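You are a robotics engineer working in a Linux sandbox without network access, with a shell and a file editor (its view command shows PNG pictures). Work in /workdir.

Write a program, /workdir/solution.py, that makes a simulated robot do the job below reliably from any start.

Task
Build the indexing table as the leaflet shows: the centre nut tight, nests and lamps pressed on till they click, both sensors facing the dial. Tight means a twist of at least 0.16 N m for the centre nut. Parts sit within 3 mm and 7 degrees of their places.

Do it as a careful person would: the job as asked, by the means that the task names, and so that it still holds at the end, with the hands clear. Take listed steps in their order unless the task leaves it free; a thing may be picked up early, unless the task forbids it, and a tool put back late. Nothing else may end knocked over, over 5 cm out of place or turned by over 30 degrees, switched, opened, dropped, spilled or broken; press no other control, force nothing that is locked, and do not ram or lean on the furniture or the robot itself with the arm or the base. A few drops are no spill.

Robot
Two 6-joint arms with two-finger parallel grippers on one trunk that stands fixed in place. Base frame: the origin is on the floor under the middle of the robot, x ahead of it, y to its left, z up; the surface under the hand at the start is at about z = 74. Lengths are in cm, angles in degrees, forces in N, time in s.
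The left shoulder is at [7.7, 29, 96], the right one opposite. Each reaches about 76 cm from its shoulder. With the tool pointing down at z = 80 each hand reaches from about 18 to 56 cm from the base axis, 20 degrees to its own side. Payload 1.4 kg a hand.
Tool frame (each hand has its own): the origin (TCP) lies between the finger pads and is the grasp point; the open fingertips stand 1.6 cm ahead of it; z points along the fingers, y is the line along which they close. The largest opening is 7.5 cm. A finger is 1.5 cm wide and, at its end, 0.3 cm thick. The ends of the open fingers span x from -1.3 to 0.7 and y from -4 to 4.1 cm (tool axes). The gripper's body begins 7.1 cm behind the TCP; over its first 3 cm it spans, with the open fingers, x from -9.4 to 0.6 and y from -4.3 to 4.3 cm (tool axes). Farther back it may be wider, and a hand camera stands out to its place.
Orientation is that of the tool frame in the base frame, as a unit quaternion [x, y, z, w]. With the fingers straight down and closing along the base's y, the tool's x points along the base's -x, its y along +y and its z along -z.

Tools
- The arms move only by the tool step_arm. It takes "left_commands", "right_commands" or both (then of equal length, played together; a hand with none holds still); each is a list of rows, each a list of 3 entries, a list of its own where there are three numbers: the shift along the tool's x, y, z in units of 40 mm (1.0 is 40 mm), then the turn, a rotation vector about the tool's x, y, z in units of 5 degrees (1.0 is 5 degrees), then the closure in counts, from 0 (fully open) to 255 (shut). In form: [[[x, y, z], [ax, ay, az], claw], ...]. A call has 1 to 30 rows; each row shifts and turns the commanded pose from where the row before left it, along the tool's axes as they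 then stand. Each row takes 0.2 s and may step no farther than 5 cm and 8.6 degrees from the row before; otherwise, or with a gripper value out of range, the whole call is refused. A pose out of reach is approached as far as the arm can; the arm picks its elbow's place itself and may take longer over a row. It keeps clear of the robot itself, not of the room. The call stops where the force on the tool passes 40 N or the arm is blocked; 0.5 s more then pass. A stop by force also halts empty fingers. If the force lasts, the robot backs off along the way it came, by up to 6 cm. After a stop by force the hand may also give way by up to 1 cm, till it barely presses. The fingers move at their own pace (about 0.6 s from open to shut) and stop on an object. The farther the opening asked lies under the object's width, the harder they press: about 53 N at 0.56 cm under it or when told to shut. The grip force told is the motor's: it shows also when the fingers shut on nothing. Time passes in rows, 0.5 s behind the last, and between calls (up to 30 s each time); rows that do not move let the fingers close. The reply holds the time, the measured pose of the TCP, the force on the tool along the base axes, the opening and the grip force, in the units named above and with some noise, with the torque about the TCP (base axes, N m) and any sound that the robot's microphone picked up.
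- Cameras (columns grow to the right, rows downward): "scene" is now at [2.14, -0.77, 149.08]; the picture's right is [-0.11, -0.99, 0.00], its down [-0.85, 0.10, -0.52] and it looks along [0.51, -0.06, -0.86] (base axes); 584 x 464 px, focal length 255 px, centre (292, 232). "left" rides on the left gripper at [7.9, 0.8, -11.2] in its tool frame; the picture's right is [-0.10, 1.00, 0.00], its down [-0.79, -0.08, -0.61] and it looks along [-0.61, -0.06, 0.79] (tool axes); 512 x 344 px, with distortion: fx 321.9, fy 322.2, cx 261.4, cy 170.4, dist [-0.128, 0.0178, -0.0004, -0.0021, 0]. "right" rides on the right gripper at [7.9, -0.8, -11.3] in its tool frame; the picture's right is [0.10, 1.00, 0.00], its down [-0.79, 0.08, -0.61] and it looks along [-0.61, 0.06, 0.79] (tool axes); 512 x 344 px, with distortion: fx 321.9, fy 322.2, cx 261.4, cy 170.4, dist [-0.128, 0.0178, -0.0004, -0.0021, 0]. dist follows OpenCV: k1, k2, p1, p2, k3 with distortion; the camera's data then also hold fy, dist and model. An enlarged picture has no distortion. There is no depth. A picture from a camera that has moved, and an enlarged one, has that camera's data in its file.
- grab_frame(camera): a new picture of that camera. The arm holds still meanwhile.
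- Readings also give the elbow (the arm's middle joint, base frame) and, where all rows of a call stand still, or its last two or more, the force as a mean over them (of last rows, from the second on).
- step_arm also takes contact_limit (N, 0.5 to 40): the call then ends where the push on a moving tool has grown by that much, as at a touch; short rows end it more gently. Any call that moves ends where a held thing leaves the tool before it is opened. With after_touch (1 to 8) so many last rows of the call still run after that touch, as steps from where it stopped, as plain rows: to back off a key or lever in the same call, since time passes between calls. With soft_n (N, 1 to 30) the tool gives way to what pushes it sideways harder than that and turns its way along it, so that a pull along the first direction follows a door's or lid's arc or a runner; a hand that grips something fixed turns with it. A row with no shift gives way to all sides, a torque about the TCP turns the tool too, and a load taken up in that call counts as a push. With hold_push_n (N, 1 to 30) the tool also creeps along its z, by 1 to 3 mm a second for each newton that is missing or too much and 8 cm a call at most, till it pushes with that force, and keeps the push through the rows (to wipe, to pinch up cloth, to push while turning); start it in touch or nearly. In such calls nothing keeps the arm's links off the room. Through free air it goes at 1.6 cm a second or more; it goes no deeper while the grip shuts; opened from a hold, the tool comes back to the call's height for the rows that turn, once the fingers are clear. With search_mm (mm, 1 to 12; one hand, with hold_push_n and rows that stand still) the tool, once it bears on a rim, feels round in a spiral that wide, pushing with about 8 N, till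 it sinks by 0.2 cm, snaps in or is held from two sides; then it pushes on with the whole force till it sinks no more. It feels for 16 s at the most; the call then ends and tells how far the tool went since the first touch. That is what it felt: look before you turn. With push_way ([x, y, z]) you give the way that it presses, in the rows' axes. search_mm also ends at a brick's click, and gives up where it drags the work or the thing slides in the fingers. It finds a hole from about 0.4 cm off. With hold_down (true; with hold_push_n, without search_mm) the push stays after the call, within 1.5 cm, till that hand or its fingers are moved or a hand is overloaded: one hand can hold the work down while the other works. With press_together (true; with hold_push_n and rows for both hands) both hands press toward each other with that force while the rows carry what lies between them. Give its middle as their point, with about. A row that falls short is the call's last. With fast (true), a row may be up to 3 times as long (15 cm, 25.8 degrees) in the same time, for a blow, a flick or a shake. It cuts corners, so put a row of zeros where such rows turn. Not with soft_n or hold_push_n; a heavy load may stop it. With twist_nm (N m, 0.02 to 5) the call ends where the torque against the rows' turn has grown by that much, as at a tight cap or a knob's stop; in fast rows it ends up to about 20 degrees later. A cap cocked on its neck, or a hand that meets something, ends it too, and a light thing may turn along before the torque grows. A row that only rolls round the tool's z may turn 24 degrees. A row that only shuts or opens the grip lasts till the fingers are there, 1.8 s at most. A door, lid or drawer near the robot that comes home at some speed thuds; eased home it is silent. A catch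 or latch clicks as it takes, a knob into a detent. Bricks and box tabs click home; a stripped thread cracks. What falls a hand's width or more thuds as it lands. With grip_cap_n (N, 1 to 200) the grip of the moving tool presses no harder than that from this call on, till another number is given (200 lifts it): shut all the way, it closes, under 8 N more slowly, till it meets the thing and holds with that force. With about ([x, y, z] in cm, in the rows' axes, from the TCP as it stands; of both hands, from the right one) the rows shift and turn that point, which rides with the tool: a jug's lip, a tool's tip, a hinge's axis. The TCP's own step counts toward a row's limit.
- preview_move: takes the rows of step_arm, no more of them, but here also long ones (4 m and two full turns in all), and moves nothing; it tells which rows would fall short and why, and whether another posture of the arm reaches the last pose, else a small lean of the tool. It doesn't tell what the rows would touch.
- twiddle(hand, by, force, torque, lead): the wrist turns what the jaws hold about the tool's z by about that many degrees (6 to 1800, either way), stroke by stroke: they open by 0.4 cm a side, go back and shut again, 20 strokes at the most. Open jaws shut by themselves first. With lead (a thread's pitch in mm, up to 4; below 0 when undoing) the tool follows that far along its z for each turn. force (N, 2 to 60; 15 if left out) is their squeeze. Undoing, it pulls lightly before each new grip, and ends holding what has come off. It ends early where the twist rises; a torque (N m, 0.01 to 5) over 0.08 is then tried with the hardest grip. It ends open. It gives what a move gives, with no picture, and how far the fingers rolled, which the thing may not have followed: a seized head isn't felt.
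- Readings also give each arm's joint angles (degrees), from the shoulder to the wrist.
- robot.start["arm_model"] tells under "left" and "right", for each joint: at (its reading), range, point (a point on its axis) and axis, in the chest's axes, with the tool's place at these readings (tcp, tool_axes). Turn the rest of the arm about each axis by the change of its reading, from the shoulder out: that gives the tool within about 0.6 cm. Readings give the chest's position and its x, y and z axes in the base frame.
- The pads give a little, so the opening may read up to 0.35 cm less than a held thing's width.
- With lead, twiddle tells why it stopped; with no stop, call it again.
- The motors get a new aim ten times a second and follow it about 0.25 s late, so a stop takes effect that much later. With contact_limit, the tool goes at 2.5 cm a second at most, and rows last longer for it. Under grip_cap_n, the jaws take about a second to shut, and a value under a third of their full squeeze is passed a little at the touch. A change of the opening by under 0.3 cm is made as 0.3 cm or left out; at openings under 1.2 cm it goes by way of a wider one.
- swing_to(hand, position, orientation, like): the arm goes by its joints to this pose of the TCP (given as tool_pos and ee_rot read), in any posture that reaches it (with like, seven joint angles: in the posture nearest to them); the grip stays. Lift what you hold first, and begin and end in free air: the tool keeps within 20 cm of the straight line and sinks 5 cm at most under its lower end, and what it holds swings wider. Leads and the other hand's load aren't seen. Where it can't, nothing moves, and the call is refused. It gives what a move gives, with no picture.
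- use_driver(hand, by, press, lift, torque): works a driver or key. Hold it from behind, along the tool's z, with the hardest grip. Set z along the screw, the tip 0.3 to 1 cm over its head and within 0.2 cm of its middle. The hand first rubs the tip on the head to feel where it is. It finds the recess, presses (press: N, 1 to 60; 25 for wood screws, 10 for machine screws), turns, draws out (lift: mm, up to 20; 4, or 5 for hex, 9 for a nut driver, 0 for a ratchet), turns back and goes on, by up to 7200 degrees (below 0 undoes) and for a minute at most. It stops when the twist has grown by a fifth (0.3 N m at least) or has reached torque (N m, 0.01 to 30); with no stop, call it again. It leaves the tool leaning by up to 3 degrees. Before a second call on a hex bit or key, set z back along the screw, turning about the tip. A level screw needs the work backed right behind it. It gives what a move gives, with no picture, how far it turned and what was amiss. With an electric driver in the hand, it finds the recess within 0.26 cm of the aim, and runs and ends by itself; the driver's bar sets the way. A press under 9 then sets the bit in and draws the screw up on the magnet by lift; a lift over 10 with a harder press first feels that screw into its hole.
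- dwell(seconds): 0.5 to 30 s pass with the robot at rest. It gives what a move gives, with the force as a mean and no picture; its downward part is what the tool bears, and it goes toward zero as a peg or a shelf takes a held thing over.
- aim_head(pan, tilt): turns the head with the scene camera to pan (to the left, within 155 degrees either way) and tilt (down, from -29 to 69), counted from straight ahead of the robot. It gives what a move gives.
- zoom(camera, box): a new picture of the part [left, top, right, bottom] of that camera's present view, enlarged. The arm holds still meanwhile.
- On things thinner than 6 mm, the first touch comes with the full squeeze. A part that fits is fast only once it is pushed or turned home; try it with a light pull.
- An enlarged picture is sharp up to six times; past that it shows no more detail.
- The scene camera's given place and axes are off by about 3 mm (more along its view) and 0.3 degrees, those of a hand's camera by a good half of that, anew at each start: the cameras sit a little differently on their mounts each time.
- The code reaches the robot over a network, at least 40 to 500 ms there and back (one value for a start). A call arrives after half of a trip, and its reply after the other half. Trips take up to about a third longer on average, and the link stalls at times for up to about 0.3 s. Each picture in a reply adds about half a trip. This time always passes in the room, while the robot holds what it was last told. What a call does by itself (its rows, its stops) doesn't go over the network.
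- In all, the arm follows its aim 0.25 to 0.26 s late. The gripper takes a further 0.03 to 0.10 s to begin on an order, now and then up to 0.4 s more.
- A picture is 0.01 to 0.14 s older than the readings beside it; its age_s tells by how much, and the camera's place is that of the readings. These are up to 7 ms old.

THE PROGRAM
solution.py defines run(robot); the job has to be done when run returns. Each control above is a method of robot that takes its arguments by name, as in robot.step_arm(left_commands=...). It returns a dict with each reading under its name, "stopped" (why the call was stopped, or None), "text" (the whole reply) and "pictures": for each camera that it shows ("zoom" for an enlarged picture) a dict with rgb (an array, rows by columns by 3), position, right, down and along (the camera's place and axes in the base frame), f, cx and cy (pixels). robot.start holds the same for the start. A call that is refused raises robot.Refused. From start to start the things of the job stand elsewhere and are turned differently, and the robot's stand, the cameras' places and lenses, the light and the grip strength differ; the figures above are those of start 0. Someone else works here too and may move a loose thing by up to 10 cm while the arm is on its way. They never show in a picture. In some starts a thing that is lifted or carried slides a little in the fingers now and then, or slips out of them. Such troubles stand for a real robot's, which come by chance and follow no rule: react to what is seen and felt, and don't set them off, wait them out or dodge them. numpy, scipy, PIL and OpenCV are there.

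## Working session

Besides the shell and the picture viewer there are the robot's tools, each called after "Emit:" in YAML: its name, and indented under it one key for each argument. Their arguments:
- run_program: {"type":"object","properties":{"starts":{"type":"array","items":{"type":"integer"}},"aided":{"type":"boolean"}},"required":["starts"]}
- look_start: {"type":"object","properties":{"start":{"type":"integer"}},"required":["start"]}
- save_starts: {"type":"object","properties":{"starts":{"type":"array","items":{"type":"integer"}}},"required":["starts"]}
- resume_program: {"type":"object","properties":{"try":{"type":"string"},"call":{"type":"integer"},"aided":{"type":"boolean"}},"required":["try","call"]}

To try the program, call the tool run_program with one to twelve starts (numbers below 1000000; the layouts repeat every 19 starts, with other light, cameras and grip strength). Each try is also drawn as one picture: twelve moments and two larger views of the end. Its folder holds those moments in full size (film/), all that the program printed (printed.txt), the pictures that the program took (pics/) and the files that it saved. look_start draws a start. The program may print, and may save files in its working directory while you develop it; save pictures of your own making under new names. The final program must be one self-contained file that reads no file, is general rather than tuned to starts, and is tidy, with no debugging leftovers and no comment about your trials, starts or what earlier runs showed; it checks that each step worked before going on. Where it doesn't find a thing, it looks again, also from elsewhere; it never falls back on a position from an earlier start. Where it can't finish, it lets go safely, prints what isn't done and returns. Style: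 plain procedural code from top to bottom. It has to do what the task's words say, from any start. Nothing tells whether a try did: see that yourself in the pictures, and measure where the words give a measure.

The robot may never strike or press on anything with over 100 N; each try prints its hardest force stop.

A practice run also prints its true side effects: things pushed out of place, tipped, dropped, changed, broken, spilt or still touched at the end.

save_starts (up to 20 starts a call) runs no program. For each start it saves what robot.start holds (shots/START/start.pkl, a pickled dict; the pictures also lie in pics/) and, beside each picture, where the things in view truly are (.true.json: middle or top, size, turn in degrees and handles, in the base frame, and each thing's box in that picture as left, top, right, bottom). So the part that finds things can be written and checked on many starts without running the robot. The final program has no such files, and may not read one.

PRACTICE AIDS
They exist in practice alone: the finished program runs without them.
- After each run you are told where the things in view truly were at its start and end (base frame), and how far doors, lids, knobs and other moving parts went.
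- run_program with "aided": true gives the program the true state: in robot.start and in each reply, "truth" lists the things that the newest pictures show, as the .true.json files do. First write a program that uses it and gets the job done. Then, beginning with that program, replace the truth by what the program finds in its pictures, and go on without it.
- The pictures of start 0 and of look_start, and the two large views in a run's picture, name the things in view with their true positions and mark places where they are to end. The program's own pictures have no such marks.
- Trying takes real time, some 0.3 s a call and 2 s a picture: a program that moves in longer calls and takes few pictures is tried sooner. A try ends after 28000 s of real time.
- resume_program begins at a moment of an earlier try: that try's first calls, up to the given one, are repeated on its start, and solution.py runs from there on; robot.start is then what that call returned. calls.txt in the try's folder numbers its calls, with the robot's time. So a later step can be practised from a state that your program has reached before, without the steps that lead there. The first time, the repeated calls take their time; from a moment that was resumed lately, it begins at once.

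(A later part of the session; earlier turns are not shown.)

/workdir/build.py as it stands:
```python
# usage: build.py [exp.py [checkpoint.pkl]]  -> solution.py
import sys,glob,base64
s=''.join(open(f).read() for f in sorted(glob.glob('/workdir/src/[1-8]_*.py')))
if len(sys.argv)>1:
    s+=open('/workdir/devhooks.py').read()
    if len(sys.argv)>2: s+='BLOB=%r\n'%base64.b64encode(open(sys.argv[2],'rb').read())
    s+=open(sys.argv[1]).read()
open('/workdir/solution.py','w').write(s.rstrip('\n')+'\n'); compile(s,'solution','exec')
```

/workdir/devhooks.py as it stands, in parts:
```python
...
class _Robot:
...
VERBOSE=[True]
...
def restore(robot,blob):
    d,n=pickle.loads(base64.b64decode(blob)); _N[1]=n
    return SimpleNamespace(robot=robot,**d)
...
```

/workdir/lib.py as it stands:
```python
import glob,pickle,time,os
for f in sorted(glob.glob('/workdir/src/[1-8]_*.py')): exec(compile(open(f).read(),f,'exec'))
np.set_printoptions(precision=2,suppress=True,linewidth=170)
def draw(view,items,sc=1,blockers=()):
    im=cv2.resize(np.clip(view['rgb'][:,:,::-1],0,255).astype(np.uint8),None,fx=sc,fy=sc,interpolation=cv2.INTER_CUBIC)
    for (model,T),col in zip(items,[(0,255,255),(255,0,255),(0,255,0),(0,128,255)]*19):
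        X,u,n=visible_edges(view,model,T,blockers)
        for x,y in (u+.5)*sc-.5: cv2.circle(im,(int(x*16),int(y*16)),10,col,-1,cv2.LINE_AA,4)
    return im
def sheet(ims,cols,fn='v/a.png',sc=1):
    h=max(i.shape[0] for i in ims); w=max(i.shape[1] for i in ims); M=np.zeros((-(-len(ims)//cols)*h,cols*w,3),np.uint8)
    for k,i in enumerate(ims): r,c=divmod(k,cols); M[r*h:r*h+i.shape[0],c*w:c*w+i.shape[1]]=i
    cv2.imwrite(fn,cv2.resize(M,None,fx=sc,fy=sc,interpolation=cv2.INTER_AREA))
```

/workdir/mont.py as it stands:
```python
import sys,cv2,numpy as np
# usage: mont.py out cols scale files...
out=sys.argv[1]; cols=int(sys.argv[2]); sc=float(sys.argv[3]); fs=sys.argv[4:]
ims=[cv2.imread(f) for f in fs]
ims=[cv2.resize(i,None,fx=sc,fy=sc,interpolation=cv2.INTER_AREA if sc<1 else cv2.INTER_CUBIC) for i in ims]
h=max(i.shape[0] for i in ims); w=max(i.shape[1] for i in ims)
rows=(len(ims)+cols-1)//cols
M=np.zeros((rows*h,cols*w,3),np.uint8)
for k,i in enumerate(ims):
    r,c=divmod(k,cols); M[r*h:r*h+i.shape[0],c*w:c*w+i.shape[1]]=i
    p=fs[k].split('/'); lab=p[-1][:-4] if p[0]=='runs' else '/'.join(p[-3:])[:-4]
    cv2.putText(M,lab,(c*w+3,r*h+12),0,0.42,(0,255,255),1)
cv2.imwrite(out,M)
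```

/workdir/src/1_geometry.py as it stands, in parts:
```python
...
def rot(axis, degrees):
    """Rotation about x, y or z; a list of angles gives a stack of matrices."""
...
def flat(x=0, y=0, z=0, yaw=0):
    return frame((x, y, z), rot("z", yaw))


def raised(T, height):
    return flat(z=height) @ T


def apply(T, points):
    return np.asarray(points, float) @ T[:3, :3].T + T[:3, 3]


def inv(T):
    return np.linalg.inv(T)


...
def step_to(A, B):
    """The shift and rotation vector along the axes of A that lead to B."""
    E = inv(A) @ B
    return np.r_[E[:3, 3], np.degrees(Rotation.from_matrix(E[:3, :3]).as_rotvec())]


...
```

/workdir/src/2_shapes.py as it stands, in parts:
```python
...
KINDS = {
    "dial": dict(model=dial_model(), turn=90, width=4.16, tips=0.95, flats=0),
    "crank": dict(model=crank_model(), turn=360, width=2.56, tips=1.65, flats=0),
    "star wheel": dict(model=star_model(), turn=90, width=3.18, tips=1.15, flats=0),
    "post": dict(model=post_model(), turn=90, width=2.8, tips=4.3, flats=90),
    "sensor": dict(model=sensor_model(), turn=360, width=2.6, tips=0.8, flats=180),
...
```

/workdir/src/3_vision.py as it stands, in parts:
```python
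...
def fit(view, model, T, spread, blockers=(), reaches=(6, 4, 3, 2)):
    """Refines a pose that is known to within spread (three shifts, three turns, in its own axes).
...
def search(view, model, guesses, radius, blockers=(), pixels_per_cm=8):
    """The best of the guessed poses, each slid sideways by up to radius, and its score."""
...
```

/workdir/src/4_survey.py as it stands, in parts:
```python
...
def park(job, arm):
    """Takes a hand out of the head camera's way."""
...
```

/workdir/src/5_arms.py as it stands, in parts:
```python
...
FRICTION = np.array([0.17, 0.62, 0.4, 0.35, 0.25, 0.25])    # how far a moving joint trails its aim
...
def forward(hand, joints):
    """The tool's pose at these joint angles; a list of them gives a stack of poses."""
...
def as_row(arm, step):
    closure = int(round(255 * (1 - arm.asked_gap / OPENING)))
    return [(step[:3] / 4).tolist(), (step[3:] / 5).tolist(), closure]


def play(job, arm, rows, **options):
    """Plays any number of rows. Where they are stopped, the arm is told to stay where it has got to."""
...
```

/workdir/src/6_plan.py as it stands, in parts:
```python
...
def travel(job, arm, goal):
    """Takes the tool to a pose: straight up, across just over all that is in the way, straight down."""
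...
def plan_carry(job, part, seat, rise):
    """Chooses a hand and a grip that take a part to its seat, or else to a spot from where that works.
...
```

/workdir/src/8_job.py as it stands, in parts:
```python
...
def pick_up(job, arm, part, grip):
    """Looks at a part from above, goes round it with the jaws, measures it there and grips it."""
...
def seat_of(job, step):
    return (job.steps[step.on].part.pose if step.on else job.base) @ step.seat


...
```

```bash
cd /workdir && python3 mont.py v/a.png 2 1 runs/014_start0/f/0{44,46,47,39}.jpg; cut -c1-150 runs/014_start7/log.txt | sed -n '14,300p' | grep -v "   fit\|hold step\|loose step" | head -120; cut -c1-150 runs/014_start12/log.txt | sed -n '1,40p'
```

```text
[38 57] checkpoint tall_bush call 38
[38 57] STEP tall bush left tilt 15.0 cost 1.422 
[52 64] STEP tall bush left tilt 20.0 cost 1.595 
[68 93]   hover [-0.01  0.04  8.07  0.01  0.17  0.14]
[69 94]   slide [-0.16  0.06  6.55  0.12  0.54 -0.14]
[70 96]   slide [ 0.01 -0.05  4.84  0.33  0.37  0.36]
[71 97]   slide [ 0.02 -0.06  2.37  0.    0.03  0.01]
[72 99]   slide [ 0.01 -0.06 -0.02 -0.12  0.   -0.  ]
[73 100]   slide [ 0.01 -0.05 -0.15 -0.09  0.06 -0.01]
[73 100]   HOME tall bush 0 [ 0.01 -0.05 -0.15 -0.09  0.06 -0.01]
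[78 104]   SEATED tall bush [ 0.03  0.02 -0.02 -0.11  0.35  0.  ] 1.0
[78 104] checkpoint short_bush call 78
[78 104] STEP short bush right tilt 25.0 cost 1.27 
[99 126] STEP short bush right tilt 25.0 cost 1.27 
[113 144] STEP short bush right tilt 25.0 cost 1.271 
[133 168] STEP short bush right tilt 25.0 cost 1.27 
[147 185] STEP short bush right tilt 25.0 cost 1.27 
[165 207] STEP short bush right tilt 25.0 cost 1.271 
[184 238]   hover [ 0.02 -0.02  3.77 -0.01  0.05  0.04]
[185 240]   slide [-0.17  0.16  3.14  0.22  0.05  0.13]
[186 241]   slide [-0.06 -0.03  2.59 -0.35 -0.27 -0.35]
[187 242]   slide [ 0.01 -0.05  2.14 -0.14 -0.22 -0.14]
[188 243]   slide [-0.06  0.01  1.58 -0.05 -0.27 -0.12]
[189 244]   slide [-0.03  0.03  0.28  0.08 -0.49  0.06]
[190 245]   slide [ 0.01  0.03  0.21 -0.02 -0.48  0.14]
[190 245]   HOME short bush 0 [ 0.01  0.03  0.21 -0.02 -0.48  0.14]
[195 248]   SEATED short bush [-0.03 -0.    0.02  0.05 -0.39  0.  ] 0.979
[195 248] checkpoint crank call 195
[195 248] STEP crank right tilt -0.0 cost 0.61 
[208 265]   hover [-0.03  0.2   2.6   0.47  0.21  0.11]
[209 267]   slide [ 0.01 -0.08  1.21  0.    0.13 -0.23]
[210 268]   slide [ 0.01 -0.    0.03  0.18 -0.07 -0.23]
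[211 270]   slide [-0.04  0.01  0.05  0.2   0.   -0.17]
[211 270]   HOME crank 0 [-0.04  0.01  0.05  0.2   0.   -0.17]
[216 273]   SEATED crank [ 0.   -0.    0.04 -0.02 -0.16 -0.43] 0.9
[216 273] checkpoint star_wheel call 216
[216 273] STEP star wheel left tilt 20.0 cost 1.166 
[233 299]   hover [-0.19  0.19  6.22  0.39  0.31  0.26]
[234 301]   slide [-0.28  0.22  4.86  0.65  0.81  0.01]
[235 302]   slide [-0.23  0.19  4.78  0.46  0.52  0.02]
[242 309]   hover [ 0.09  0.    6.57  0.03 -0.3   0.32]
[243 310]   slide [-0.23  0.2   4.88  0.61  0.55 -0.11]
[244 312]   slide [-0.22  0.13  4.78  0.43  0.48  0.05]
[251 318]   hover [-0.23  0.06  6.1   0.38  0.36 -0.04]
[252 320]   slide [-0.24  0.16  4.81  0.47  0.7  -0.4 ]
[253 321]   slide [-0.21  0.17  4.72  0.2   0.22  0.06]
[260 327]   hover [ 0.15 -0.04  6.42 -0.08 -0.18  0.27]
[261 329]   slide [-0.23  0.2   4.84  0.52  0.53 -0.07]
[262 330]   slide [-0.19  0.15  4.79  0.3   0.25  0.05]
[263 332] FAILED star wheel
[263 332] checkpoint end call 263
[12 8] base [45.83  2.32 76.6 ] 20
[15 21]    fit 1 model share 0.85 n 476 [-0.59  0.42  1.13 -3.88 -2.63 -1.7 ]
[17 24]    fit 2 model share 0.92 n 314 [ 0.02 -0.32 -0.13 -0.25  0.   -0.06]
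[19 27]    fit 3 model share 0.92 n 401 [-0.03 -0.01  0.08  0.07 -0.09 -0.01]
[21 30]    fit 4 model share 0.83 n 434 [ 0.23 -0.02  0.03 -0.18  0.15 -0.21]
[23 32]    fit 5 model share 0.87 n 439 [ 0.27  0.01  0.07 -0.06  0.46 -0.05]
[23 32] left [ 0.67  0.12  0.33  4.11 -1.83 -0.89  0.98 -0.31 -0.37  0.16  0.29  0.08  0.05  0.06  0.13 -0.11 -0.03 -0.05]
[27 43]    fit 6 model share 0.84 n 462 [ 0.12  0.19  0.   -1.23 -0.28 -0.4 ]
[29 47]    fit 7 model share 0.88 n 422 [ 0.33  0.01  0.05 -0.27 -0.18  0.09]
[31 49]    fit 8 model share 0.91 n 481 [ 0.01  0.07  0.09  0.1  -0.14 -0.07]
[33 52]    fit 9 model share 0.83 n 436 [ 0.19  0.12 -0.14  0.25  0.03  0.05]
[35 55]    fit 10 model share 0.91 n 345 [ 0.01  0.14 -0.    0.32  0.09  0.06]
[35 55] right [-0.48 -0.25  0.24 -0.6  -0.79  3.23 -0.36  0.04 -0.22  0.1   0.26  0.06 -0.11  0.14  0.13  0.11 -0.11 -0.02]
[36 60] checkpoint tall_bush call 36
[36 60] STEP tall bush left tilt 15.0 cost 1.422 
[38 64]    fit 11 tall bush share 0.82 n 45 [ 0.03  0.01 -0.05  0.    0.    0.  ]
[44 71]    fit 12 tall bush share 0.00 n 0 [ 0.  0.  0. -0.  0. -0.]
[54 75] STEP tall bush left tilt 15.0 cost 1.422 
[56 87]    fit 13 tall bush share 0.91 n 43 [ 0.03  0.   -0.05  0.    0.    0.  ]
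[59 90]    fit 14 tall bush share 0.00 n 0 [ 0.  0.  0. -0. -0. -0.]
[69 94] STEP tall bush left tilt 15.0 cost 1.422 
[71 106]    fit 15 tall bush share 0.89 n 45 [ 0.04 -0.07 -0.06  0.    0.    0.  ]
[77 113]    fit 16 tall bush share 0.00 n 0 [-0.  0.  0.  0. -0.  0.]
[87 117] STEP tall bush left tilt 15.0 cost 1.422 
[89 129]    fit 17 tall bush share 0.85 n 46 [ 0.05 -0.05 -0.06  0.    0.    0.  ]
[92 132]    fit 18 tall bush share 0.00 n 0 [ 0.  0.  0. -0.  0. -0.]
[102 136] STEP tall bush left tilt 15.0 cost 1.422 
[104 148]    fit 19 tall bush share 0.81 n 42 [ 0.01  0.   -0.04  0.    0.    0.  ]
[108 152]    fit 20 tall bush share 0.00 n 0 [ 0. -0.  0. -0. -0.  0.]
[118 156] STEP tall bush left tilt 15.0 cost 1.422 
[120 168]    fit 21 tall bush share 0.91 n 44 [ 0.02  0.   -0.05  0.    0.    0.  ]
[123 171]    fit 22 tall bush share 0.00 n 0 [ 0.  0. -0.  0.  0.  0.]
[133 175] FAILED tall bush
[133 175] checkpoint end call 133
```

View /workdir/v/a.png

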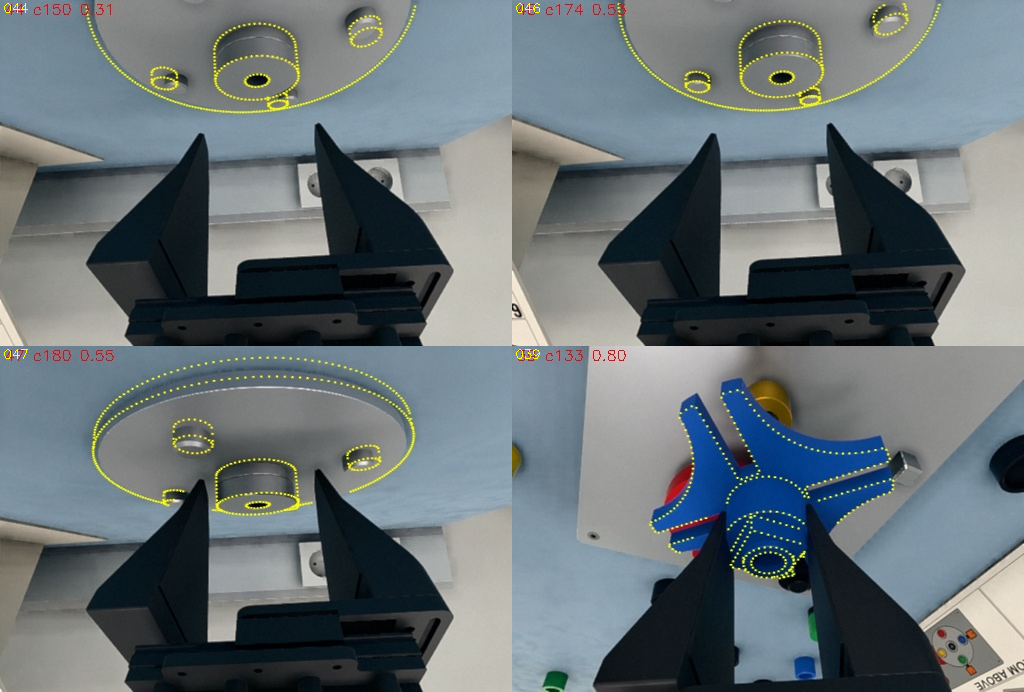

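```bash
cd /workdir && cut -c1-150 runs/014_start7/log.txt | sed -n '15,70p' | grep "fit\|STEP"; python3 mont.py v/a.png 3 0.8 runs/014_start12/f/0{11,12}.jpg runs/014_start7/f/0{11,12,21,22,23,24,25}.jpg
```

```text
[38 57] STEP tall bush left tilt 15.0 cost 1.422 
[40 60]    fit 11 tall bush share 0.17 n 98 [ 0.   -0.06 -0.01  0.   -0.    0.  ]
[52 64] STEP tall bush left tilt 20.0 cost 1.595 
[54 76]    fit 12 tall bush share 0.90 n 98 [ 0.05  0.   -0.06  0.   -0.01  0.  ]
[60 82]    fit 13 tall bush share 1.00 n 99 [-0.07 -0.06  0.02  0.   -0.01 -0.  ]
[63 88]    fit 14 tall bush share 1.00 n 78 [-0.05  0.03 -0.03 -0.   -0.06 -0.  ]
[63 88]    fit 15 tall bush share 0.99 n 78 [-0.09  0.03 -0.01  0.01 -0.13  0.  ]
[64 88]    fit 16 model share 0.88 n 346 [ 0.02  0.12 -0.03  0.18 -0.01  0.07]
[77 104]    fit 17 model share 0.90 n 459 [-0.04 -0.14  0.04  0.06 -0.05 -0.04]
[78 104]    fit 18 tall bush share 1.00 n 52 [ 0.03  0.02 -0.02 -0.11  0.35  0.  ]
[78 104] STEP short bush right tilt 25.0 cost 1.27 
[81 114]    fit 19 short bush share 0.79 n 91 [ 0.17  0.02 -0.09  0.    0.   -0.  ]
[87 121]    fit 20 short bush share 0.74 n 91 [ 0.26  0.03 -0.1   0.    0.    0.  ]
[99 126] STEP short bush right tilt 25.0 cost 1.27 
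[101 138]    fit 21 short bush share 0.73 n 91 [ 0.19  0.09 -0.11  0.    0.   -0.  ]
[113 144] STEP short bush right tilt 25.0 cost 1.271 
[115 156]    fit 22 short bush share 0.77 n 90 [ 0.2   0.03 -0.11  0.    0.    0.  ]
[121 162]    fit 23 short bush share 0.75 n 91 [ 0.24  0.   -0.17 -0.    0.   -0.  ]
[133 168] STEP short bush right tilt 25.0 cost 1.27 
[135 180]    fit 24 short bush share 0.62 n 90 [ 0.11  0.01 -0.09 -0.01 -0.   -0.  ]
[147 185] STEP short bush right tilt 25.0 cost 1.27 
[149 198]    fit 25 short bush share 0.76 n 90 [ 0.14  0.02 -0.09  0.    0.    0.  ]
[153 202]    fit 26 short bush share 0.70 n 91 [ 0.26  0.13 -0.12  0.    0.    0.  ]
[165 207] STEP short bush right tilt 25.0 cost 1.271 
[167 220]    fit 27 short bush share 0.80 n 90 [ 0.23  0.01 -0.17 -0.    0.01 -0.  ]
[171 224]    fit 28 short bush share 0.90 n 91 [ 0.32  0.04 -0.22 -0.    0.    0.  ]
[176 228]    fit 29 short bush share 0.99 n 91 [ 0.16 -0.03 -0.06  0.   -0.    0.  ]
[179 233]    fit 30 short bush share 1.00 n 71 [ 0.01  0.04  0.01  0.01  0.04 -0.  ]
[179 233]    fit 31 short bush share 1.00 n 72 [-0.04  0.05  0.06 -0.01  1.15 -0.  ]
[180 233]    fit 32 model share 0.91 n 274 [-0.05  0.14 -0.09  0.11 -0.   -0.04]
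[194 248]    fit 33 model share 0.90 n 366 [-0.05  0.08 -0.05  0.07 -0.13  0.  ]
[195 248]    fit 34 short bush share 0.98 n 47 [-0.03 -0.    0.02  0.05 -0.39  0.  ]
[195 248] STEP crank right tilt -0.0 cost 0.61 
```

View /workdir/v/a.png

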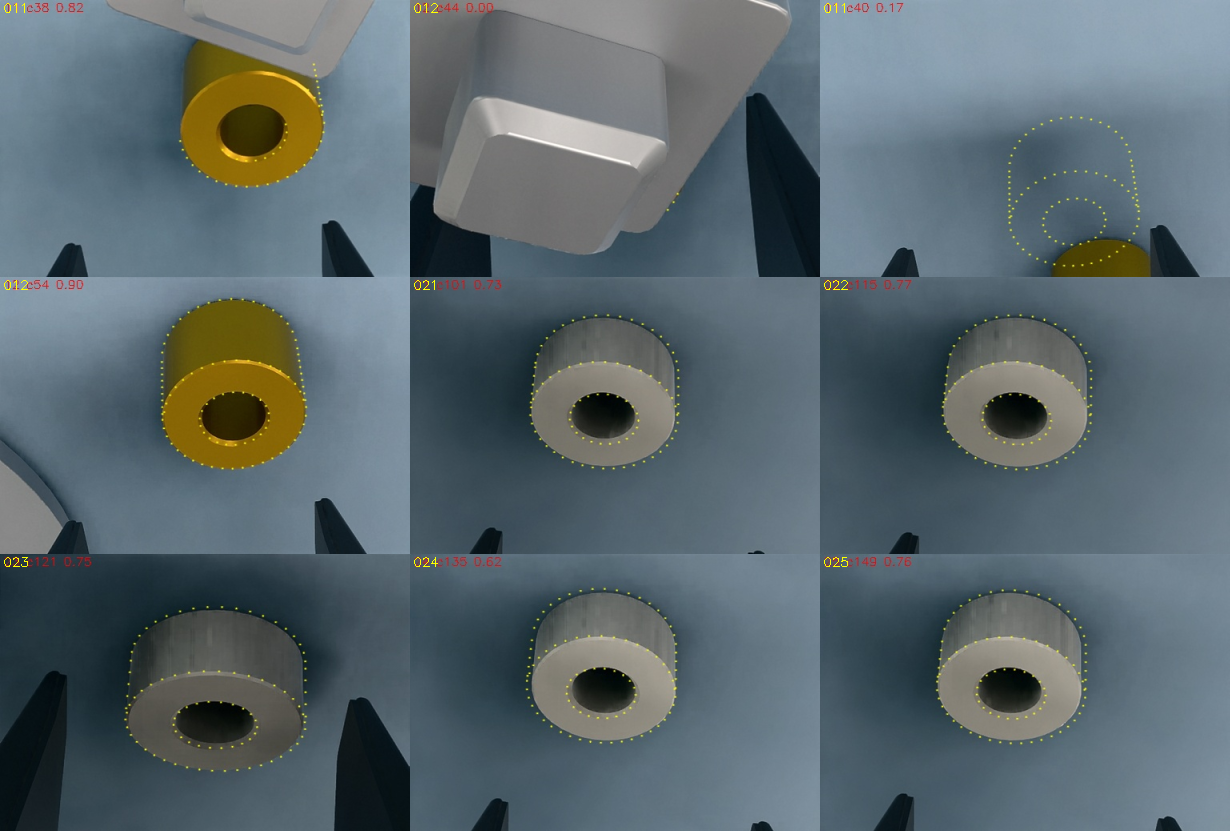

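```bash
cd /workdir && cat > t11.py <<'E'
from lib import *
import sys
D=pickle.load(open(sys.argv[1]+'/dyn.pkl','rb'))
for i in range(int(sys.argv[2]),int(sys.argv[3]) or 0):
    h,aim,q,way,F,M,n,st=D[i]; p=D[i-1]
    print(h[0],n,'dq',q-p[2],'daim',aim-p[1],'lag',aim-q,'way',way.astype(int))
print(q)
E
python3 t11.py runs/014_start7 -32 0
```

```text
r 20 dq [-98.18 -34.25  15.04  18.69   1.11 -97.  ] daim [-98.06 -33.77  15.37  18.58   0.8  -96.87] lag [ 0.3  -0.47 -0.18  0.08 -0.5  -0.02] way [-1 -1  1 -1  1 -1]
l 21 dq [ 59.86  52.68 -41.09 -31.98   0.26   4.68] daim [ 59.6   53.77 -41.03 -32.06   0.53   4.48] lag [ 0.04  0.62 -0.12  0.01 -0.23 -0.23] way [-1  1  1 -1 -1 -1]
l 3 dq [ 0.88  0.22  4.76 -4.71  0.29  0.7 ] daim [ 0.98 -0.18  5.36 -5.31  0.75  1.1 ] lag [ 0.14  0.22  0.49 -0.6   0.23  0.17] way [ 1  1  1 -1  1  1]
l 2 dq [ 0.05  0.31  0.71 -1.41  0.15 -0.32] daim [ 0.    0.16  1.34 -1.89  0.   -0.6 ] lag [ 0.09  0.07  1.12 -1.08  0.07 -0.1 ] way [ 1  1  1 -1  1 -1]
l 2 dq [-0.24  0.04  0.28 -0.64 -0.13  0.35] daim [-0.62 -0.84  0.62 -0.48 -0.6   0.6 ] lag [-0.29 -0.81  1.46 -0.92 -0.4   0.14] way [-1 -1  1 -1 -1  1]
l 2 dq [-0.14 -0.28  1.13 -0.02 -0.31 -0.08] daim [-0.08 -0.19  0.34  1.43 -0.15 -0.6 ] lag [-0.23 -0.72  0.66  0.53 -0.23 -0.38] way [-1 -1  1  1 -1 -1]
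l 2 dq [-0.05  0.47 -1.72  0.98  0.28 -0.22] daim [ 0.    1.43 -1.86  0.18  0.75 -0.11] lag [-0.17  0.24  0.52 -0.27  0.24 -0.26] way [-1  1 -1  1  1 -1]
l 1 dq [-0.05  0.06  0.17 -0.46 -0.15 -0.01] daim [0. 0. 0. 0. 0. 0.] lag [-0.13  0.18  0.36  0.19  0.38 -0.25] way [-1  1 -1  1  1 -1]
l 13 dq [-22.77 -26.82  25.91   3.24   5.85  16.48] daim [-22.53 -27.65  25.15   3.31   5.86  17.03] lag [ 0.11 -0.66 -0.41  0.26  0.39  0.3 ] way [-1  1  1 -1  1  1]
l 2 dq [ 0.65 -0.35  1.02 -1.83  0.44  0.23] daim [ 0.72 -1.16  1.74 -2.29  0.32  0.22] lag [ 0.18 -1.47  0.32 -0.2   0.27  0.29] way [ 1 -1  1 -1  1  1]
l 2 dq [ 0.11 -0.51  0.06  0.16 -0.24  0.13] daim [ 0.   -0.85  0.73 -0.45 -0.74  0.  ] lag [ 0.08 -1.8   0.99 -0.81 -0.22  0.16] way [ 1 -1  1 -1 -1  1]
l 2 dq [-0.33 -0.88  1.4  -1.03 -0.01 -0.05] daim [-0.62 -0.34  0.67 -0.62  0.   -0.65] lag [-0.22 -1.26  0.25 -0.4  -0.22 -0.44] way [-1 -1  1 -1 -1 -1]
l 2 dq [-0.05  0.46 -0.37  0.59 -0.2  -0.39] daim [ 0.    2.42 -1.39  1.16  0.   -0.13] lag [-0.16  0.71 -0.77  0.17 -0.01 -0.18] way [-1  1 -1  1 -1 -1]
l 4 dq [ 0.    1.08  1.2  -1.69  0.24  0.32] daim [ 0.    1.05  2.69 -2.39  0.56  0.73] lag [-0.16  0.68  0.72 -0.53  0.31  0.23] way [-1  1  1 -1  1  1]
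l 3 dq [ 0.01 -0.23  0.63 -0.75 -0.06 -0.11] daim [ 0.    0.73  1.9  -2.65 -0.    0.02] lag [-0.18  1.64  1.98 -2.43  0.37  0.35] way [-1  1  1 -1  1  1]
l 4 dq [-0.04 -0.34 -3.05  4.33  0.02  0.08] daim [ 0.   -3.26 -6.01  7.39 -0.06 -0.  ] lag [-0.14 -1.28 -0.98  0.64  0.29  0.27] way [-1 -1 -1  1  1  1]
l 2 dq [-0.01 -0.19  1.27 -2.15  0.21  0.08] daim [-0.03  0.02  2.64 -3.38  0.25  0.  ] lag [-0.15 -1.07  0.4  -0.59  0.33  0.19] way [-1 -1  1 -1  1  1]
l 2 dq [ 0.21 -0.14  0.28 -0.44  0.32 -0.18] daim [ 0.   -0.45  0.   -0.24  0.08 -0.62] lag [-0.36 -1.37  0.11 -0.38  0.09 -0.24] way [-1 -1  1 -1  1 -1]
l 2 dq [-0.13 -0.31 -0.29  0.76 -0.22  0.13] daim [ 0.   -0.3  -0.8   0.94 -0.68  0.  ] lag [-0.23 -1.36 -0.4  -0.21 -0.37 -0.37] way [-1 -1 -1  1 -1 -1]
l 2 dq [-0.09 -0.19 -0.11 -0.5  -0.42 -0.39] daim [ 0.    0.    0.   -0.7  -0.12  0.  ] lag [-0.14 -1.17 -0.29 -0.4  -0.07  0.02] way [-1 -1 -1 -1 -1 -1]
l 5 dq [ 0.05  1.03  1.95 -1.9   0.24  0.51] daim [ 0.    2.79  2.18 -1.07  0.68  0.6 ] lag [-0.2   0.59 -0.06  0.43  0.37  0.1 ] way [-1  1  1 -1  1  1]
l 3 dq [-0.09 -0.01  0.28 -0.44  0.04 -0.32] daim [ 0.    0.89  2.37 -3.27 -0.   -0.6 ] lag [-0.11  1.5   2.03 -2.4   0.33 -0.18] way [-1  1  1 -1  1 -1]
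l 4 dq [ 0.01 -0.36 -3.29  4.73 -0.09 -0.  ] daim [-0.03 -3.13 -6.04  7.36 -0.08 -0.07] lag [-0.15 -1.27 -0.72  0.24  0.34 -0.25] way [-1 -1 -1  1  1 -1]
l 2 dq [ 0.42 -0.08  1.53 -2.58  0.33  0.49] daim [ 0.68  0.07  2.4  -3.09  0.18  0.81] lag [ 0.11 -1.12  0.16 -0.28  0.19  0.07] way [ 1 -1  1 -1  1  1]
l 2 dq [-0.19 -0.07 -0.47  0.63 -0.19 -0.41] daim [-0.62 -0.5  -0.8   0.7  -0.6  -0.6 ] lag [-0.32 -1.55 -0.17 -0.21 -0.22 -0.12] way [-1 -1 -1  1 -1 -1]
l 2 dq [-0.09 -0.74  0.66 -0.83 -0.12  0.18] daim [-0.06 -0.43  0.8  -0.7   0.    0.6 ] lag [-0.29 -1.24 -0.03 -0.08 -0.1   0.31] way [-1 -1  1 -1 -1  1]
l 2 dq [-0.2   0.42 -0.13  0.37  0.06 -0.06] daim [-0.06  2.17 -0.8   0.7   0.6   0.06] lag [-0.15  0.51 -0.7   0.25  0.44  0.42] way [-1  1 -1  1  1  1]
l 4 dq [ 0.43  0.86  1.45 -1.92  0.32  0.51] daim [ 0.74  0.91  2.87 -2.63  0.11  0.05] lag [ 0.16  0.56  0.72 -0.46  0.24 -0.04] way [ 1  1  1 -1  1  1]
l 3 dq [-0.06 -0.54  1.25 -1.31 -0.29 -0.53] daim [ 0.01  0.71  1.78 -2.5  -0.78 -0.7 ] lag [ 0.23  1.81  1.25 -1.65 -0.25 -0.22] way [ 1  1  1 -1 -1 -1]
l 4 dq [ 0.06 -0.28 -3.63  5.08 -0.07 -0.05] daim [ 0.   -3.51 -5.32  6.74  0.   -0.03] lag [ 0.17 -1.42 -0.45  0.   -0.18 -0.2 ] way [ 1 -1 -1  1 -1 -1]
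l 2 dq [ 0.08  0.03  0.52 -1.73  0.2   0.01] daim [ 0.    0.63  1.6  -2.4   0.71  0.66] lag [ 0.09 -0.82  0.63 -0.67  0.34  0.44] way [ 1 -1  1 -1  1  1]
l 2 dq [-0.33 -0.06  0.84 -0.58  0.13  0.19] daim [-0.62 -0.2   0.23 -0.32  0.09  0.11] lag [-0.2  -0.95  0.02 -0.4   0.3   0.36] way [-1 -1  1 -1  1  1]
[-33.56  42.02  71.49  47.63   8.34  16.62]
```

```bash
cd /workdir && cat > x5.py <<'E'
def run(robot):
    robot=_Robot(robot); VERBOSE[0]=False
    job=restore(robot,BLOB); st=job.steps['star wheel']; part=next(p for p in job.parts if p.kind==st.kind)
    plan=plan_carry(job,part,seat_of(job,st),st.rise); arm=job.arms[plan.hand]; park(job,job.arms['right'])
    pick_up(job,arm,part,plan.grip)
    goal=raised(seat_of(job,st)@plan.turn,st.rise+3)@inv(arm.hold); travel(job,arm,goal)
    q0=arm.motors.copy(); rng=np.random.default_rng(0); D=[]
    def go(aims,tag):
        poses=forward(arm.hand,np.vstack([arm.aim,aims])); rows=[as_row(arm,step_to(a,b)) for a,b in zip(poses,poses[1:])]
        arm.aim=np.array(aims[-1]); play(job,arm,rows); D.append((tag,arm.aim-q0,arm.motors-q0)); pickle.dump(D,open('d.pkl','wb'))
    sg=np.array([1,1,1,-1,1,1.])
    for j in (1,2,3,0,4):
        for d in (.5,1,1.5,2,1.5,1,.5,0,-.5,-1,-1.5,-2,-1,0):
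            a=q0.copy(); a[j]+=d*(1 if j in(1,2,3) else .5); go([a],'j%d'%j)
    for name,amps,rep in (('d8',[2,1.75,1.5,1.25,1,.75,.5,0],1),('d14',list(np.linspace(2.2,.4,13))+[0],1),('d8x2',[2,1.75,1.5,1.25,1,.75,.5,0],2),('d5',[2,1.5,1,.5,0],1)):
        for k in range(7):
            a=q0+rng.normal(0,.5,6)
            go([a+(-1)**i*A*sg*FRICTION for i,A in enumerate(amps) for _ in range(rep)],name)
    for k in range(8):
        go([q0+sg*[.5,1.5,1.5,1.5,1,1]*(-1)**k*t for t in (np.linspace(-1,1,8) if k>3 else (0,1))],'ramp')
E
python3 build.py x5.py runs/014_start7/ck_star_wheel.pkl
```

```text
(no output)
```

Emit:
resume_program:
  try: "014_start7"
  call: 216

```text
start 7: the program ran to its end; ended at 452 s after 120 calls; force stops 0; side effects: index star is still touched; picture: runs/015_start7/film.png
truly, at the start (base frame, cm): short bush middle [62.8, -21.2, 74.6], turned -5.0 degrees; tall bush middle [48.5, 46.2, 74.9], turned 120.0 degrees; drive crank middle [34.7, -27.3, 75.4], turned -38.0 degrees; star wheel middle [60.8, 18.5, 75.8], turned -140.0 degrees; dial plate middle [64.8, 36.7, 75.1], turned -30.0 degrees; red workpiece middle [55.5, -45.6, 75.2], turned -148.0 degrees; yellow workpiece middle [32.0, -41.0, 75.2], turned 109.0 degrees; green workpiece middle [38.3, -46.6, 75.2], turned 141.0 degrees; blue workpiece middle [60.2, -35.9, 75.2], turned -28.0 degrees; sensor post middle [36.9, 30.2, 77.6], turned 13.0 degrees; light sensor middle [34.3, 41.1, 75.4], turned 116.0 degrees; sensor post middle [45.6, 17.2, 77.6], turned 44.0 degrees; light sensor middle [48.3, 32.2, 75.4], turned 170.0 degrees; centre nut middle [39.2, 49.4, 74.8], turned 14.0 degrees; dial nest middle [54.7, -20.3, 74.9], turned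 168.0 degrees; dial nest middle [47.6, -48.0, 74.9], turned -164.0 degrees
truly, at the end (base frame, cm): tall bush middle [46.0, 2.0, 77.5], turned 104.0 degrees; drive crank middle [46.0, -6.0, 79.2], turned -90.0 degrees; star wheel middle [45.6, 2.3, 89.1], turned -179.0 degrees; dial plate middle [64.8, 36.7, 75.1], turned -30.0 degrees; red workpiece middle [55.5, -45.6, 75.2], turned -148.0 degrees; yellow workpiece middle [32.0, -41.0, 75.2], turned 109.0 degrees; green workpiece middle [38.3, -46.6, 75.2], turned 141.0 degrees; blue workpiece middle [60.2, -35.9, 75.2], turned -28.0 degrees; sensor post middle [36.9, 30.2, 77.6], turned 13.0 degrees; light sensor middle [34.3, 41.1, 75.4], turned 116.0 degrees; sensor post middle [45.6, 17.2, 77.6], turned 44.0 degrees; light sensor middle [48.3, 32.2, 75.4], turned 170.0 degrees; centre nut middle [39.2, 49.4, 74.8], turned 14.0 degrees; dial nest middle [54.7, -20.3, 74.9], turned 168.0 degrees; dial nest middle [47.6, -48.0, 74.9], turned -164.0 degrees; dial nest middle [46.6, -21.4, 74.9], turned -45.0 degrees
```

```bash
cd /workdir; cat > t12.py <<'E'
from lib import *
D=pickle.load(open('runs/015_start7/d.pkl','rb'))
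for j in (1,2,3,0,4):
    S=[d for d in D if d[0]=='j%d'%j]; print(j,'aim',np.array([d[1][j] for d in S])); print('  q  ',np.array([d[2][j] for d in S])); print('  others range',np.ptp([d[2] for d in S],axis=0))
for t in('d8','d14','d8x2','d5'):
    L=np.array([d[1]-d[2] for d in D if d[0]==t]); print(t,'mean',L.mean(0),'sd',L.std(0))
for d in D:
    if d[0]=='ramp': print(d[1]-d[2])
E
python3 t12.py
```

```text
1 aim [ 0.5  1.   1.5  2.   1.5  1.   0.5  0.  -0.5 -1.  -1.5 -2.  -1.   0. ]
  q   [ 0.08  0.43  1.13  1.6   1.55  1.49  1.49  1.32  0.83  0.12 -0.33 -0.6  -0.68 -0.56]
  others range [0.17 2.28 0.48 0.9  0.23 0.12]
2 aim [ 0.5  1.   1.5  2.   1.5  1.   0.5  0.  -0.5 -1.  -1.5 -2.  -1.   0. ]
  q   [ 0.62  1.35  2.09  2.51  2.23  1.31  1.28  0.82 -0.49 -1.   -1.47 -1.71 -0.78  0.45]
  others range [0.25 0.34 4.22 0.71 0.28 0.2 ]
3 aim [ 0.5  1.   1.5  2.   1.5  1.   0.5  0.  -0.5 -1.  -1.5 -2.  -1.   0. ]
  q   [ 0.16  0.63  1.24  1.55  1.5   1.07  0.39  0.3  -0.52 -0.52 -0.61 -1.83 -1.41 -0.72]
  others range [0.16 0.23 0.48 3.38 0.21 0.16]
0 aim [ 0.25  0.5   0.75  1.    0.75  0.5   0.25  0.   -0.25 -0.5  -0.75 -1.   -0.5   0.  ]
  q   [ 0.2   0.37  0.64  0.91  0.95  0.81  0.58  0.22  0.04 -0.37 -0.58 -0.77 -0.6  -0.22]
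  others range [1.72 0.25 0.43 0.37 0.24 0.26]
4 aim [ 0.25  0.5   0.75  1.    0.75  0.5   0.25  0.   -0.25 -0.5  -0.75 -1.   -0.5   0.  ]
  q   [-0.08  0.24  0.25  0.7   0.68  0.47  0.48  0.35  0.34 -0.5  -0.61 -0.59 -0.36 -0.34]
  others range [0.35 0.2  0.51 0.56 1.31 0.32]
d8 mean [-0.13 -0.24 -0.67  0.22 -0.03 -0.16] sd [0.12 0.15 0.35 0.22 0.07 0.08]
d14 mean [-0.11 -0.32 -0.48  0.19 -0.01 -0.2 ] sd [0.05 0.25 0.35 0.27 0.1  0.11]
d8x2 mean [-0.15 -0.45 -0.42 -0.18  0.05 -0.21] sd [0.04 0.18 0.42 0.23 0.07 0.15]
d5 mean [-0.08 -0.2  -0.53 -0.07  0.08 -0.17] sd [0.12 0.14 0.23 0.19 0.06 0.08]
[ 0.23  0.63 -0.16 -0.03  0.34  0.18]
[-0.23 -1.16 -0.85 -0.02 -0.24 -0.42]
[ 0.27  0.82 -0.18 -0.3   0.21  0.12]
[-0.43 -1.39 -0.76  0.13 -0.4  -0.49]
[ 0.    0.44  0.09 -0.49  0.34 -0.08]
[-0.14 -1.2  -0.41 -0.18 -0.05 -0.24]
[ 0.13  1.06 -0.64  0.23  0.47  0.18]
[-0.59 -1.3  -0.45 -0.38 -0.73 -0.87]
```

```bash
cd /workdir && cat >> t12.py <<'E'
q0=np.array([-33.56,39.5,68,52,8.34,16.62])
def tip(q): return apply(forward('left',q0+q),(0,0,2.5))
for t in('d8','d14','d8x2','d5','ramp'):
    L=np.array([tip(d[2])-tip(d[1]) for d in D if d[0]==t])@rot('z',-33); print(t,'mean',L.mean(0),'sd',L.std(0))
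print(L)
E
python3 t12.py | tail -13; grep -n "joint angles\|tool_pos\|ee_rot" runs/013_start0/log.txt | head -5; python3 - <<'E'
import pickle
s=pickle.load(open('/workdir/shots/3/start.pkl','rb'))
print({k:v for k,v in s.items() if k.startswith('left')}); print({k:v for k,v in s['pictures']['left'].items() if k!='rgb'})
E
```

```text
d8 mean [-0.25  0.12 -0.53] sd [0.08 0.1  0.21]
d14 mean [-0.19  0.11 -0.49] sd [0.04 0.02 0.13]
d8x2 mean [-0.34  0.16 -0.61] sd [0.11 0.04 0.17]
d5 mean [-0.31  0.11 -0.45] sd [0.08 0.1  0.14]
ramp mean [-0.27  0.1  -0.45] sd [0.2  0.16 0.93]
[[-0.   -0.09  0.42]
 [-0.52  0.16 -1.41]
 [-0.11 -0.17  0.55]
 [-0.43  0.28 -1.53]
 [-0.1   0.12  0.36]
 [-0.4   0.13 -1.23]
 [-0.05  0.03  0.54]
 [-0.5   0.34 -1.34]]
29:right_joint angles: [-72.6, 14.9, 0.0, 80.8, 84.3, 89.8, -12.4]
36:left_tool_pos: [40.47, 6.68, 78.24]
37:left_ee_rot: [0.267, 0.937, -0.049, 0.219]
43:left_joint angles: [34.9, 32.2, 0.0, 112.5, 9.4, 92.7, 2.4]
45:right_tool_pos: [13.96, -58.37, 101.03]
{'left_tool_pos': [24.47, 48.27, 100.07], 'left_ee_rot': [-0.001, 1.0, 0.006, -0.002], 'left_wrist_force': [0.5, -0.3, -0.2], 'left_torque': [0.03, 0.0, 0.02], 'left_finger_gap': 7.5, 'left_finger_force': 0.0, 'left_joint angles': [-38.3, 4.4, 0.0, 95.4, 80.0, 90.7, -38.1], 'left_elbow': [9.21, 32.51, 122.3]}
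{'position': array([ 16.53,  48.89, 111.28]), 'right': array([0.0952, 0.9954, 0.0126]), 'down': array([ 0.7894, -0.0831,  0.6082]), 'along': array([ 0.6065, -0.0479, -0.7937]), 'f': 321.9, 'cx': 261.4, 'cy': 170.4, 'fy': 322.2, 'dist': array([-0.128 ,  0.0178, -0.0004, -0.0021,  0.    ]), 'model': 'radial', 'age_s': 0.028}
```

```bash
cd /workdir && grep -n "def q6\|joint angles" dev.py | head; cat > t13.py <<'E'
from lib import *
import sys
def load(fn):
    d=pickle.load(open(fn,'rb')); d['view']['rgb']=cv2.imdecode(d['rgb'],1).astype(np.float32); return d
def examine(view,kind,pose,radius,blockers):
    model,round_=KINDS[kind]['model'],not KINDS[kind]['turn']
    for r,ppc in((radius,8),(0.25,14)):
        yaws=(0,) if round_ else (np.arange(-45,45,6) if ppc==8 else np.arange(-12,13,3))
        pose,sc=search(view,model,[pose@flat(yaw=y) for y in yaws],r,blockers,ppc)
        f=fit(view,model,pose,(.6,.6,.35,.3,.3,.01 if round_ else 5),blockers,(12,8,5,3)); pose=f['pose']
    return f,sc
if __name__=='__main__':
  ims=[]
  for fn in sorted(glob.glob('runs/014_start*/f/*.pkl')):
    d=load(fn)
    if d['name']=='model' or d['spread'][0]!=.5 or d['spread'][1]!=.5: continue
    t=time.time(); f,sc=examine(d['view'],d['name'],d['T'],1.2,d['blockers'])
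    print(fn[9:],d['name'],'%.2f %d sc %.2f'%(f['share'],f['count'],sc),f['pose'][:3,3],step_to(d['T'],f['pose'])[3:],'%.1fs'%(time.time()-t))
    if d['name']=='dial': ims.append(draw(d['view'],[(KINDS[d['name']]['model'],f['pose'])],1,d['blockers']))
  sheet(ims[:4],2)
E
python3 t13.py
```

```text
start0/f/011.pkl tall bush 0.97 98 sc 1.07 [50.87 18.95 73.78] [ 0.02 -0.16  0.  ] 0.1s
start0/f/012.pkl tall bush 0.99 99 sc 1.08 [50.88 18.81 73.78] [-0.02 -0.09 -0.  ] 0.0s
start0/f/013.pkl tall bush 0.98 99 sc 1.05 [50.86 18.78 73.78] [-0.02 -0.1  -0.  ] 0.1s
start0/f/019.pkl short bush 1.00 89 sc 0.82 [ 31.14 -18.38  74.  ] [ 0.01 -0.11 -0.  ] 0.0s
start0/f/020.pkl short bush 1.00 90 sc 0.74 [ 31.11 -18.2   73.94] [ 0.01 -0.11 -0.  ] 0.1s
start0/f/026.pkl crank 0.92 274 sc 1.04 [ 32.69 -30.82  73.93] [0.18 0.23 0.17] 0.3s
start0/f/027.pkl crank 0.87 260 sc 1.00 [ 32.73 -30.83  73.93] [ 0.26  0.34 -0.13] 0.3s
start0/f/028.pkl crank 0.92 262 sc 1.02 [ 32.77 -30.82  73.94] [0.12 0.44 0.  ] 0.3s
start0/f/034.pkl star wheel 0.86 407 sc 0.83 [38.76 37.27 73.88] [ 0.37  0.31 -0.12] 0.3s
start0/f/035.pkl star wheel 0.90 360 sc 0.80 [38.77 37.25 73.89] [0.43 0.24 0.2 ] 0.3s
start0/f/044.pkl dial 0.87 363 sc 0.85 [68.68 39.08 73.52] [0.5  0.24 8.02] 0.3s
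start0/f/045.pkl dial 0.86 361 sc 0.87 [68.65 39.29 73.51] [0.58 0.19 0.17] 0.3s
start0/f/046.pkl dial 0.87 363 sc 0.88 [68.64 39.44 73.55] [0.65 0.16 0.26] 0.3s
start0/f/047.pkl dial 0.80 460 sc 0.80 [68.75 39.18 73.67] [ 0.66 -0.16  0.66] 0.3s
start0/f/048.pkl dial 0.85 358 sc 0.87 [68.66 39.28 73.5 ] [0.6  0.19 0.26] 0.3s
start0/f/049.pkl dial 0.85 374 sc 0.87 [68.65 39.39 73.52] [0.64 0.17 8.26] 0.4s
start0/f/050.pkl dial 0.84 371 sc 0.87 [68.66 39.21 73.51] [0.64 0.17 0.2 ] 0.4s
start12/f/011.pkl tall bush 0.89 45 sc 1.02 [47.32 41.74 73.76] [ 0.01 -0.    0.  ] 0.1s
start12/f/012.pkl tall bush 0.00 0 sc 0.00 [47.42 41.35 73.95] [-0.  0. -0.] 0.0s
start12/f/013.pkl tall bush 0.93 44 sc 1.02 [47.34 41.6  73.77] [ 0.01 -0.   -0.  ] 0.1s
start12/f/014.pkl tall bush 0.00 0 sc 0.00 [47.19 41.53 73.95] [-0. -0. -0.] 0.0s
start12/f/015.pkl tall bush 0.91 45 sc 1.02 [47.33 41.64 73.76] [ 0.02 -0.   -0.  ] 0.1s
start12/f/016.pkl tall bush 0.00 0 sc 0.00 [47.18 41.57 73.94] [ 0. -0.  0.] 0.0s
start12/f/017.pkl tall bush 0.89 46 sc 1.00 [47.33 41.66 73.77] [ 0.01 -0.   -0.  ] 0.1s
start12/f/018.pkl tall bush 0.00 0 sc 0.00 [47.25 41.37 73.94] [-0.  0. -0.] 0.0s
start12/f/019.pkl tall bush 0.95 42 sc 1.06 [47.35 41.62 73.74] [ 0.01 -0.01 -0.  ] 0.1s
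start12/f/020.pkl tall bush 0.00 0 sc 0.00 [47.18 41.53 73.96] [-0. -0.  0.] 0.0s
start12/f/021.pkl tall bush 0.93 44 sc 1.03 [47.34 41.61 73.75] [ 0.01 -0.01 -0.  ] 0.1s
start12/f/022.pkl tall bush 0.00 0 sc 0.00 [47.18 41.54 73.95] [0. 0. 0.] 0.0s
start7/f/011.pkl tall bush 0.25 48 sc 0.23 [51.1  48.51 74.  ] [0. 0. 0.] 0.1s
start7/f/012.pkl tall bush 0.93 98 sc 1.08 [56.08 48.96 73.91] [ 0.07 -0.11 -0.  ] 0.1s
start7/f/013.pkl tall bush 1.00 99 sc 1.08 [56.18 48.91 73.96] [ 0.06 -0.1   0.  ] 0.1s
start7/f/019.pkl short bush 1.00 91 sc 0.64 [ 62.14 -20.75  73.51] [-0.07 -0.09  0.  ] 0.1s
start7/f/020.pkl short bush 1.00 91 sc 0.51 [ 62.17 -20.51  73.52] [-0.01 -0.05  0.  ] 0.1s
start7/f/021.pkl short bush 0.99 91 sc 0.63 [ 62.15 -20.78  73.52] [-0.07 -0.09  0.  ] 0.1s
start7/f/022.pkl short bush 0.99 90 sc 0.64 [ 62.16 -20.74  73.5 ] [-0.08 -0.08  0.  ] 0.1s
start7/f/023.pkl short bush 0.98 91 sc 0.49 [ 62.19 -20.5   73.56] [-0.02 -0.08  0.  ] 0.1s
start7/f/024.pkl short bush 0.99 90 sc 0.64 [ 62.13 -20.78  73.48] [-0.07 -0.09  0.  ] 0.1s
start7/f/025.pkl short bush 0.99 90 sc 0.65 [ 62.15 -20.85  73.49] [-0.08 -0.08  0.  ] 0.1s
start7/f/026.pkl short bush 1.00 91 sc 0.50 [ 62.15 -20.52  73.5 ] [-0.01 -0.04  0.  ] 0.1s
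start7/f/027.pkl short bush 0.99 90 sc 0.65 [ 62.17 -20.73  73.64] [-0.08 -0.11  0.  ] 0.1s
start7/f/028.pkl short bush 0.99 91 sc 0.50 [ 62.17 -20.5   73.51] [-0.01 -0.06  0.  ] 0.1s
start7/f/029.pkl short bush 0.98 91 sc 0.51 [ 62.2  -20.55  73.54] [ 0.01 -0.07  0.  ] 0.1s
start7/f/035.pkl crank 0.93 240 sc 1.05 [ 33.24 -26.19  73.92] [-0.29 -0.1   0.68] 0.3s
start7/f/036.pkl crank 0.90 220 sc 1.00 [ 33.28 -26.17  73.91] [-0.35 -0.18 -0.17] 0.3s
start7/f/042.pkl star wheel 0.87 392 sc 0.85 [59.93 19.55 73.74] [ 0.39 -0.15  0.04] 0.3s
start7/f/043.pkl star wheel 0.92 359 sc 0.87 [59.83 19.38 73.76] [0.38 0.1  0.52] 0.3s
```

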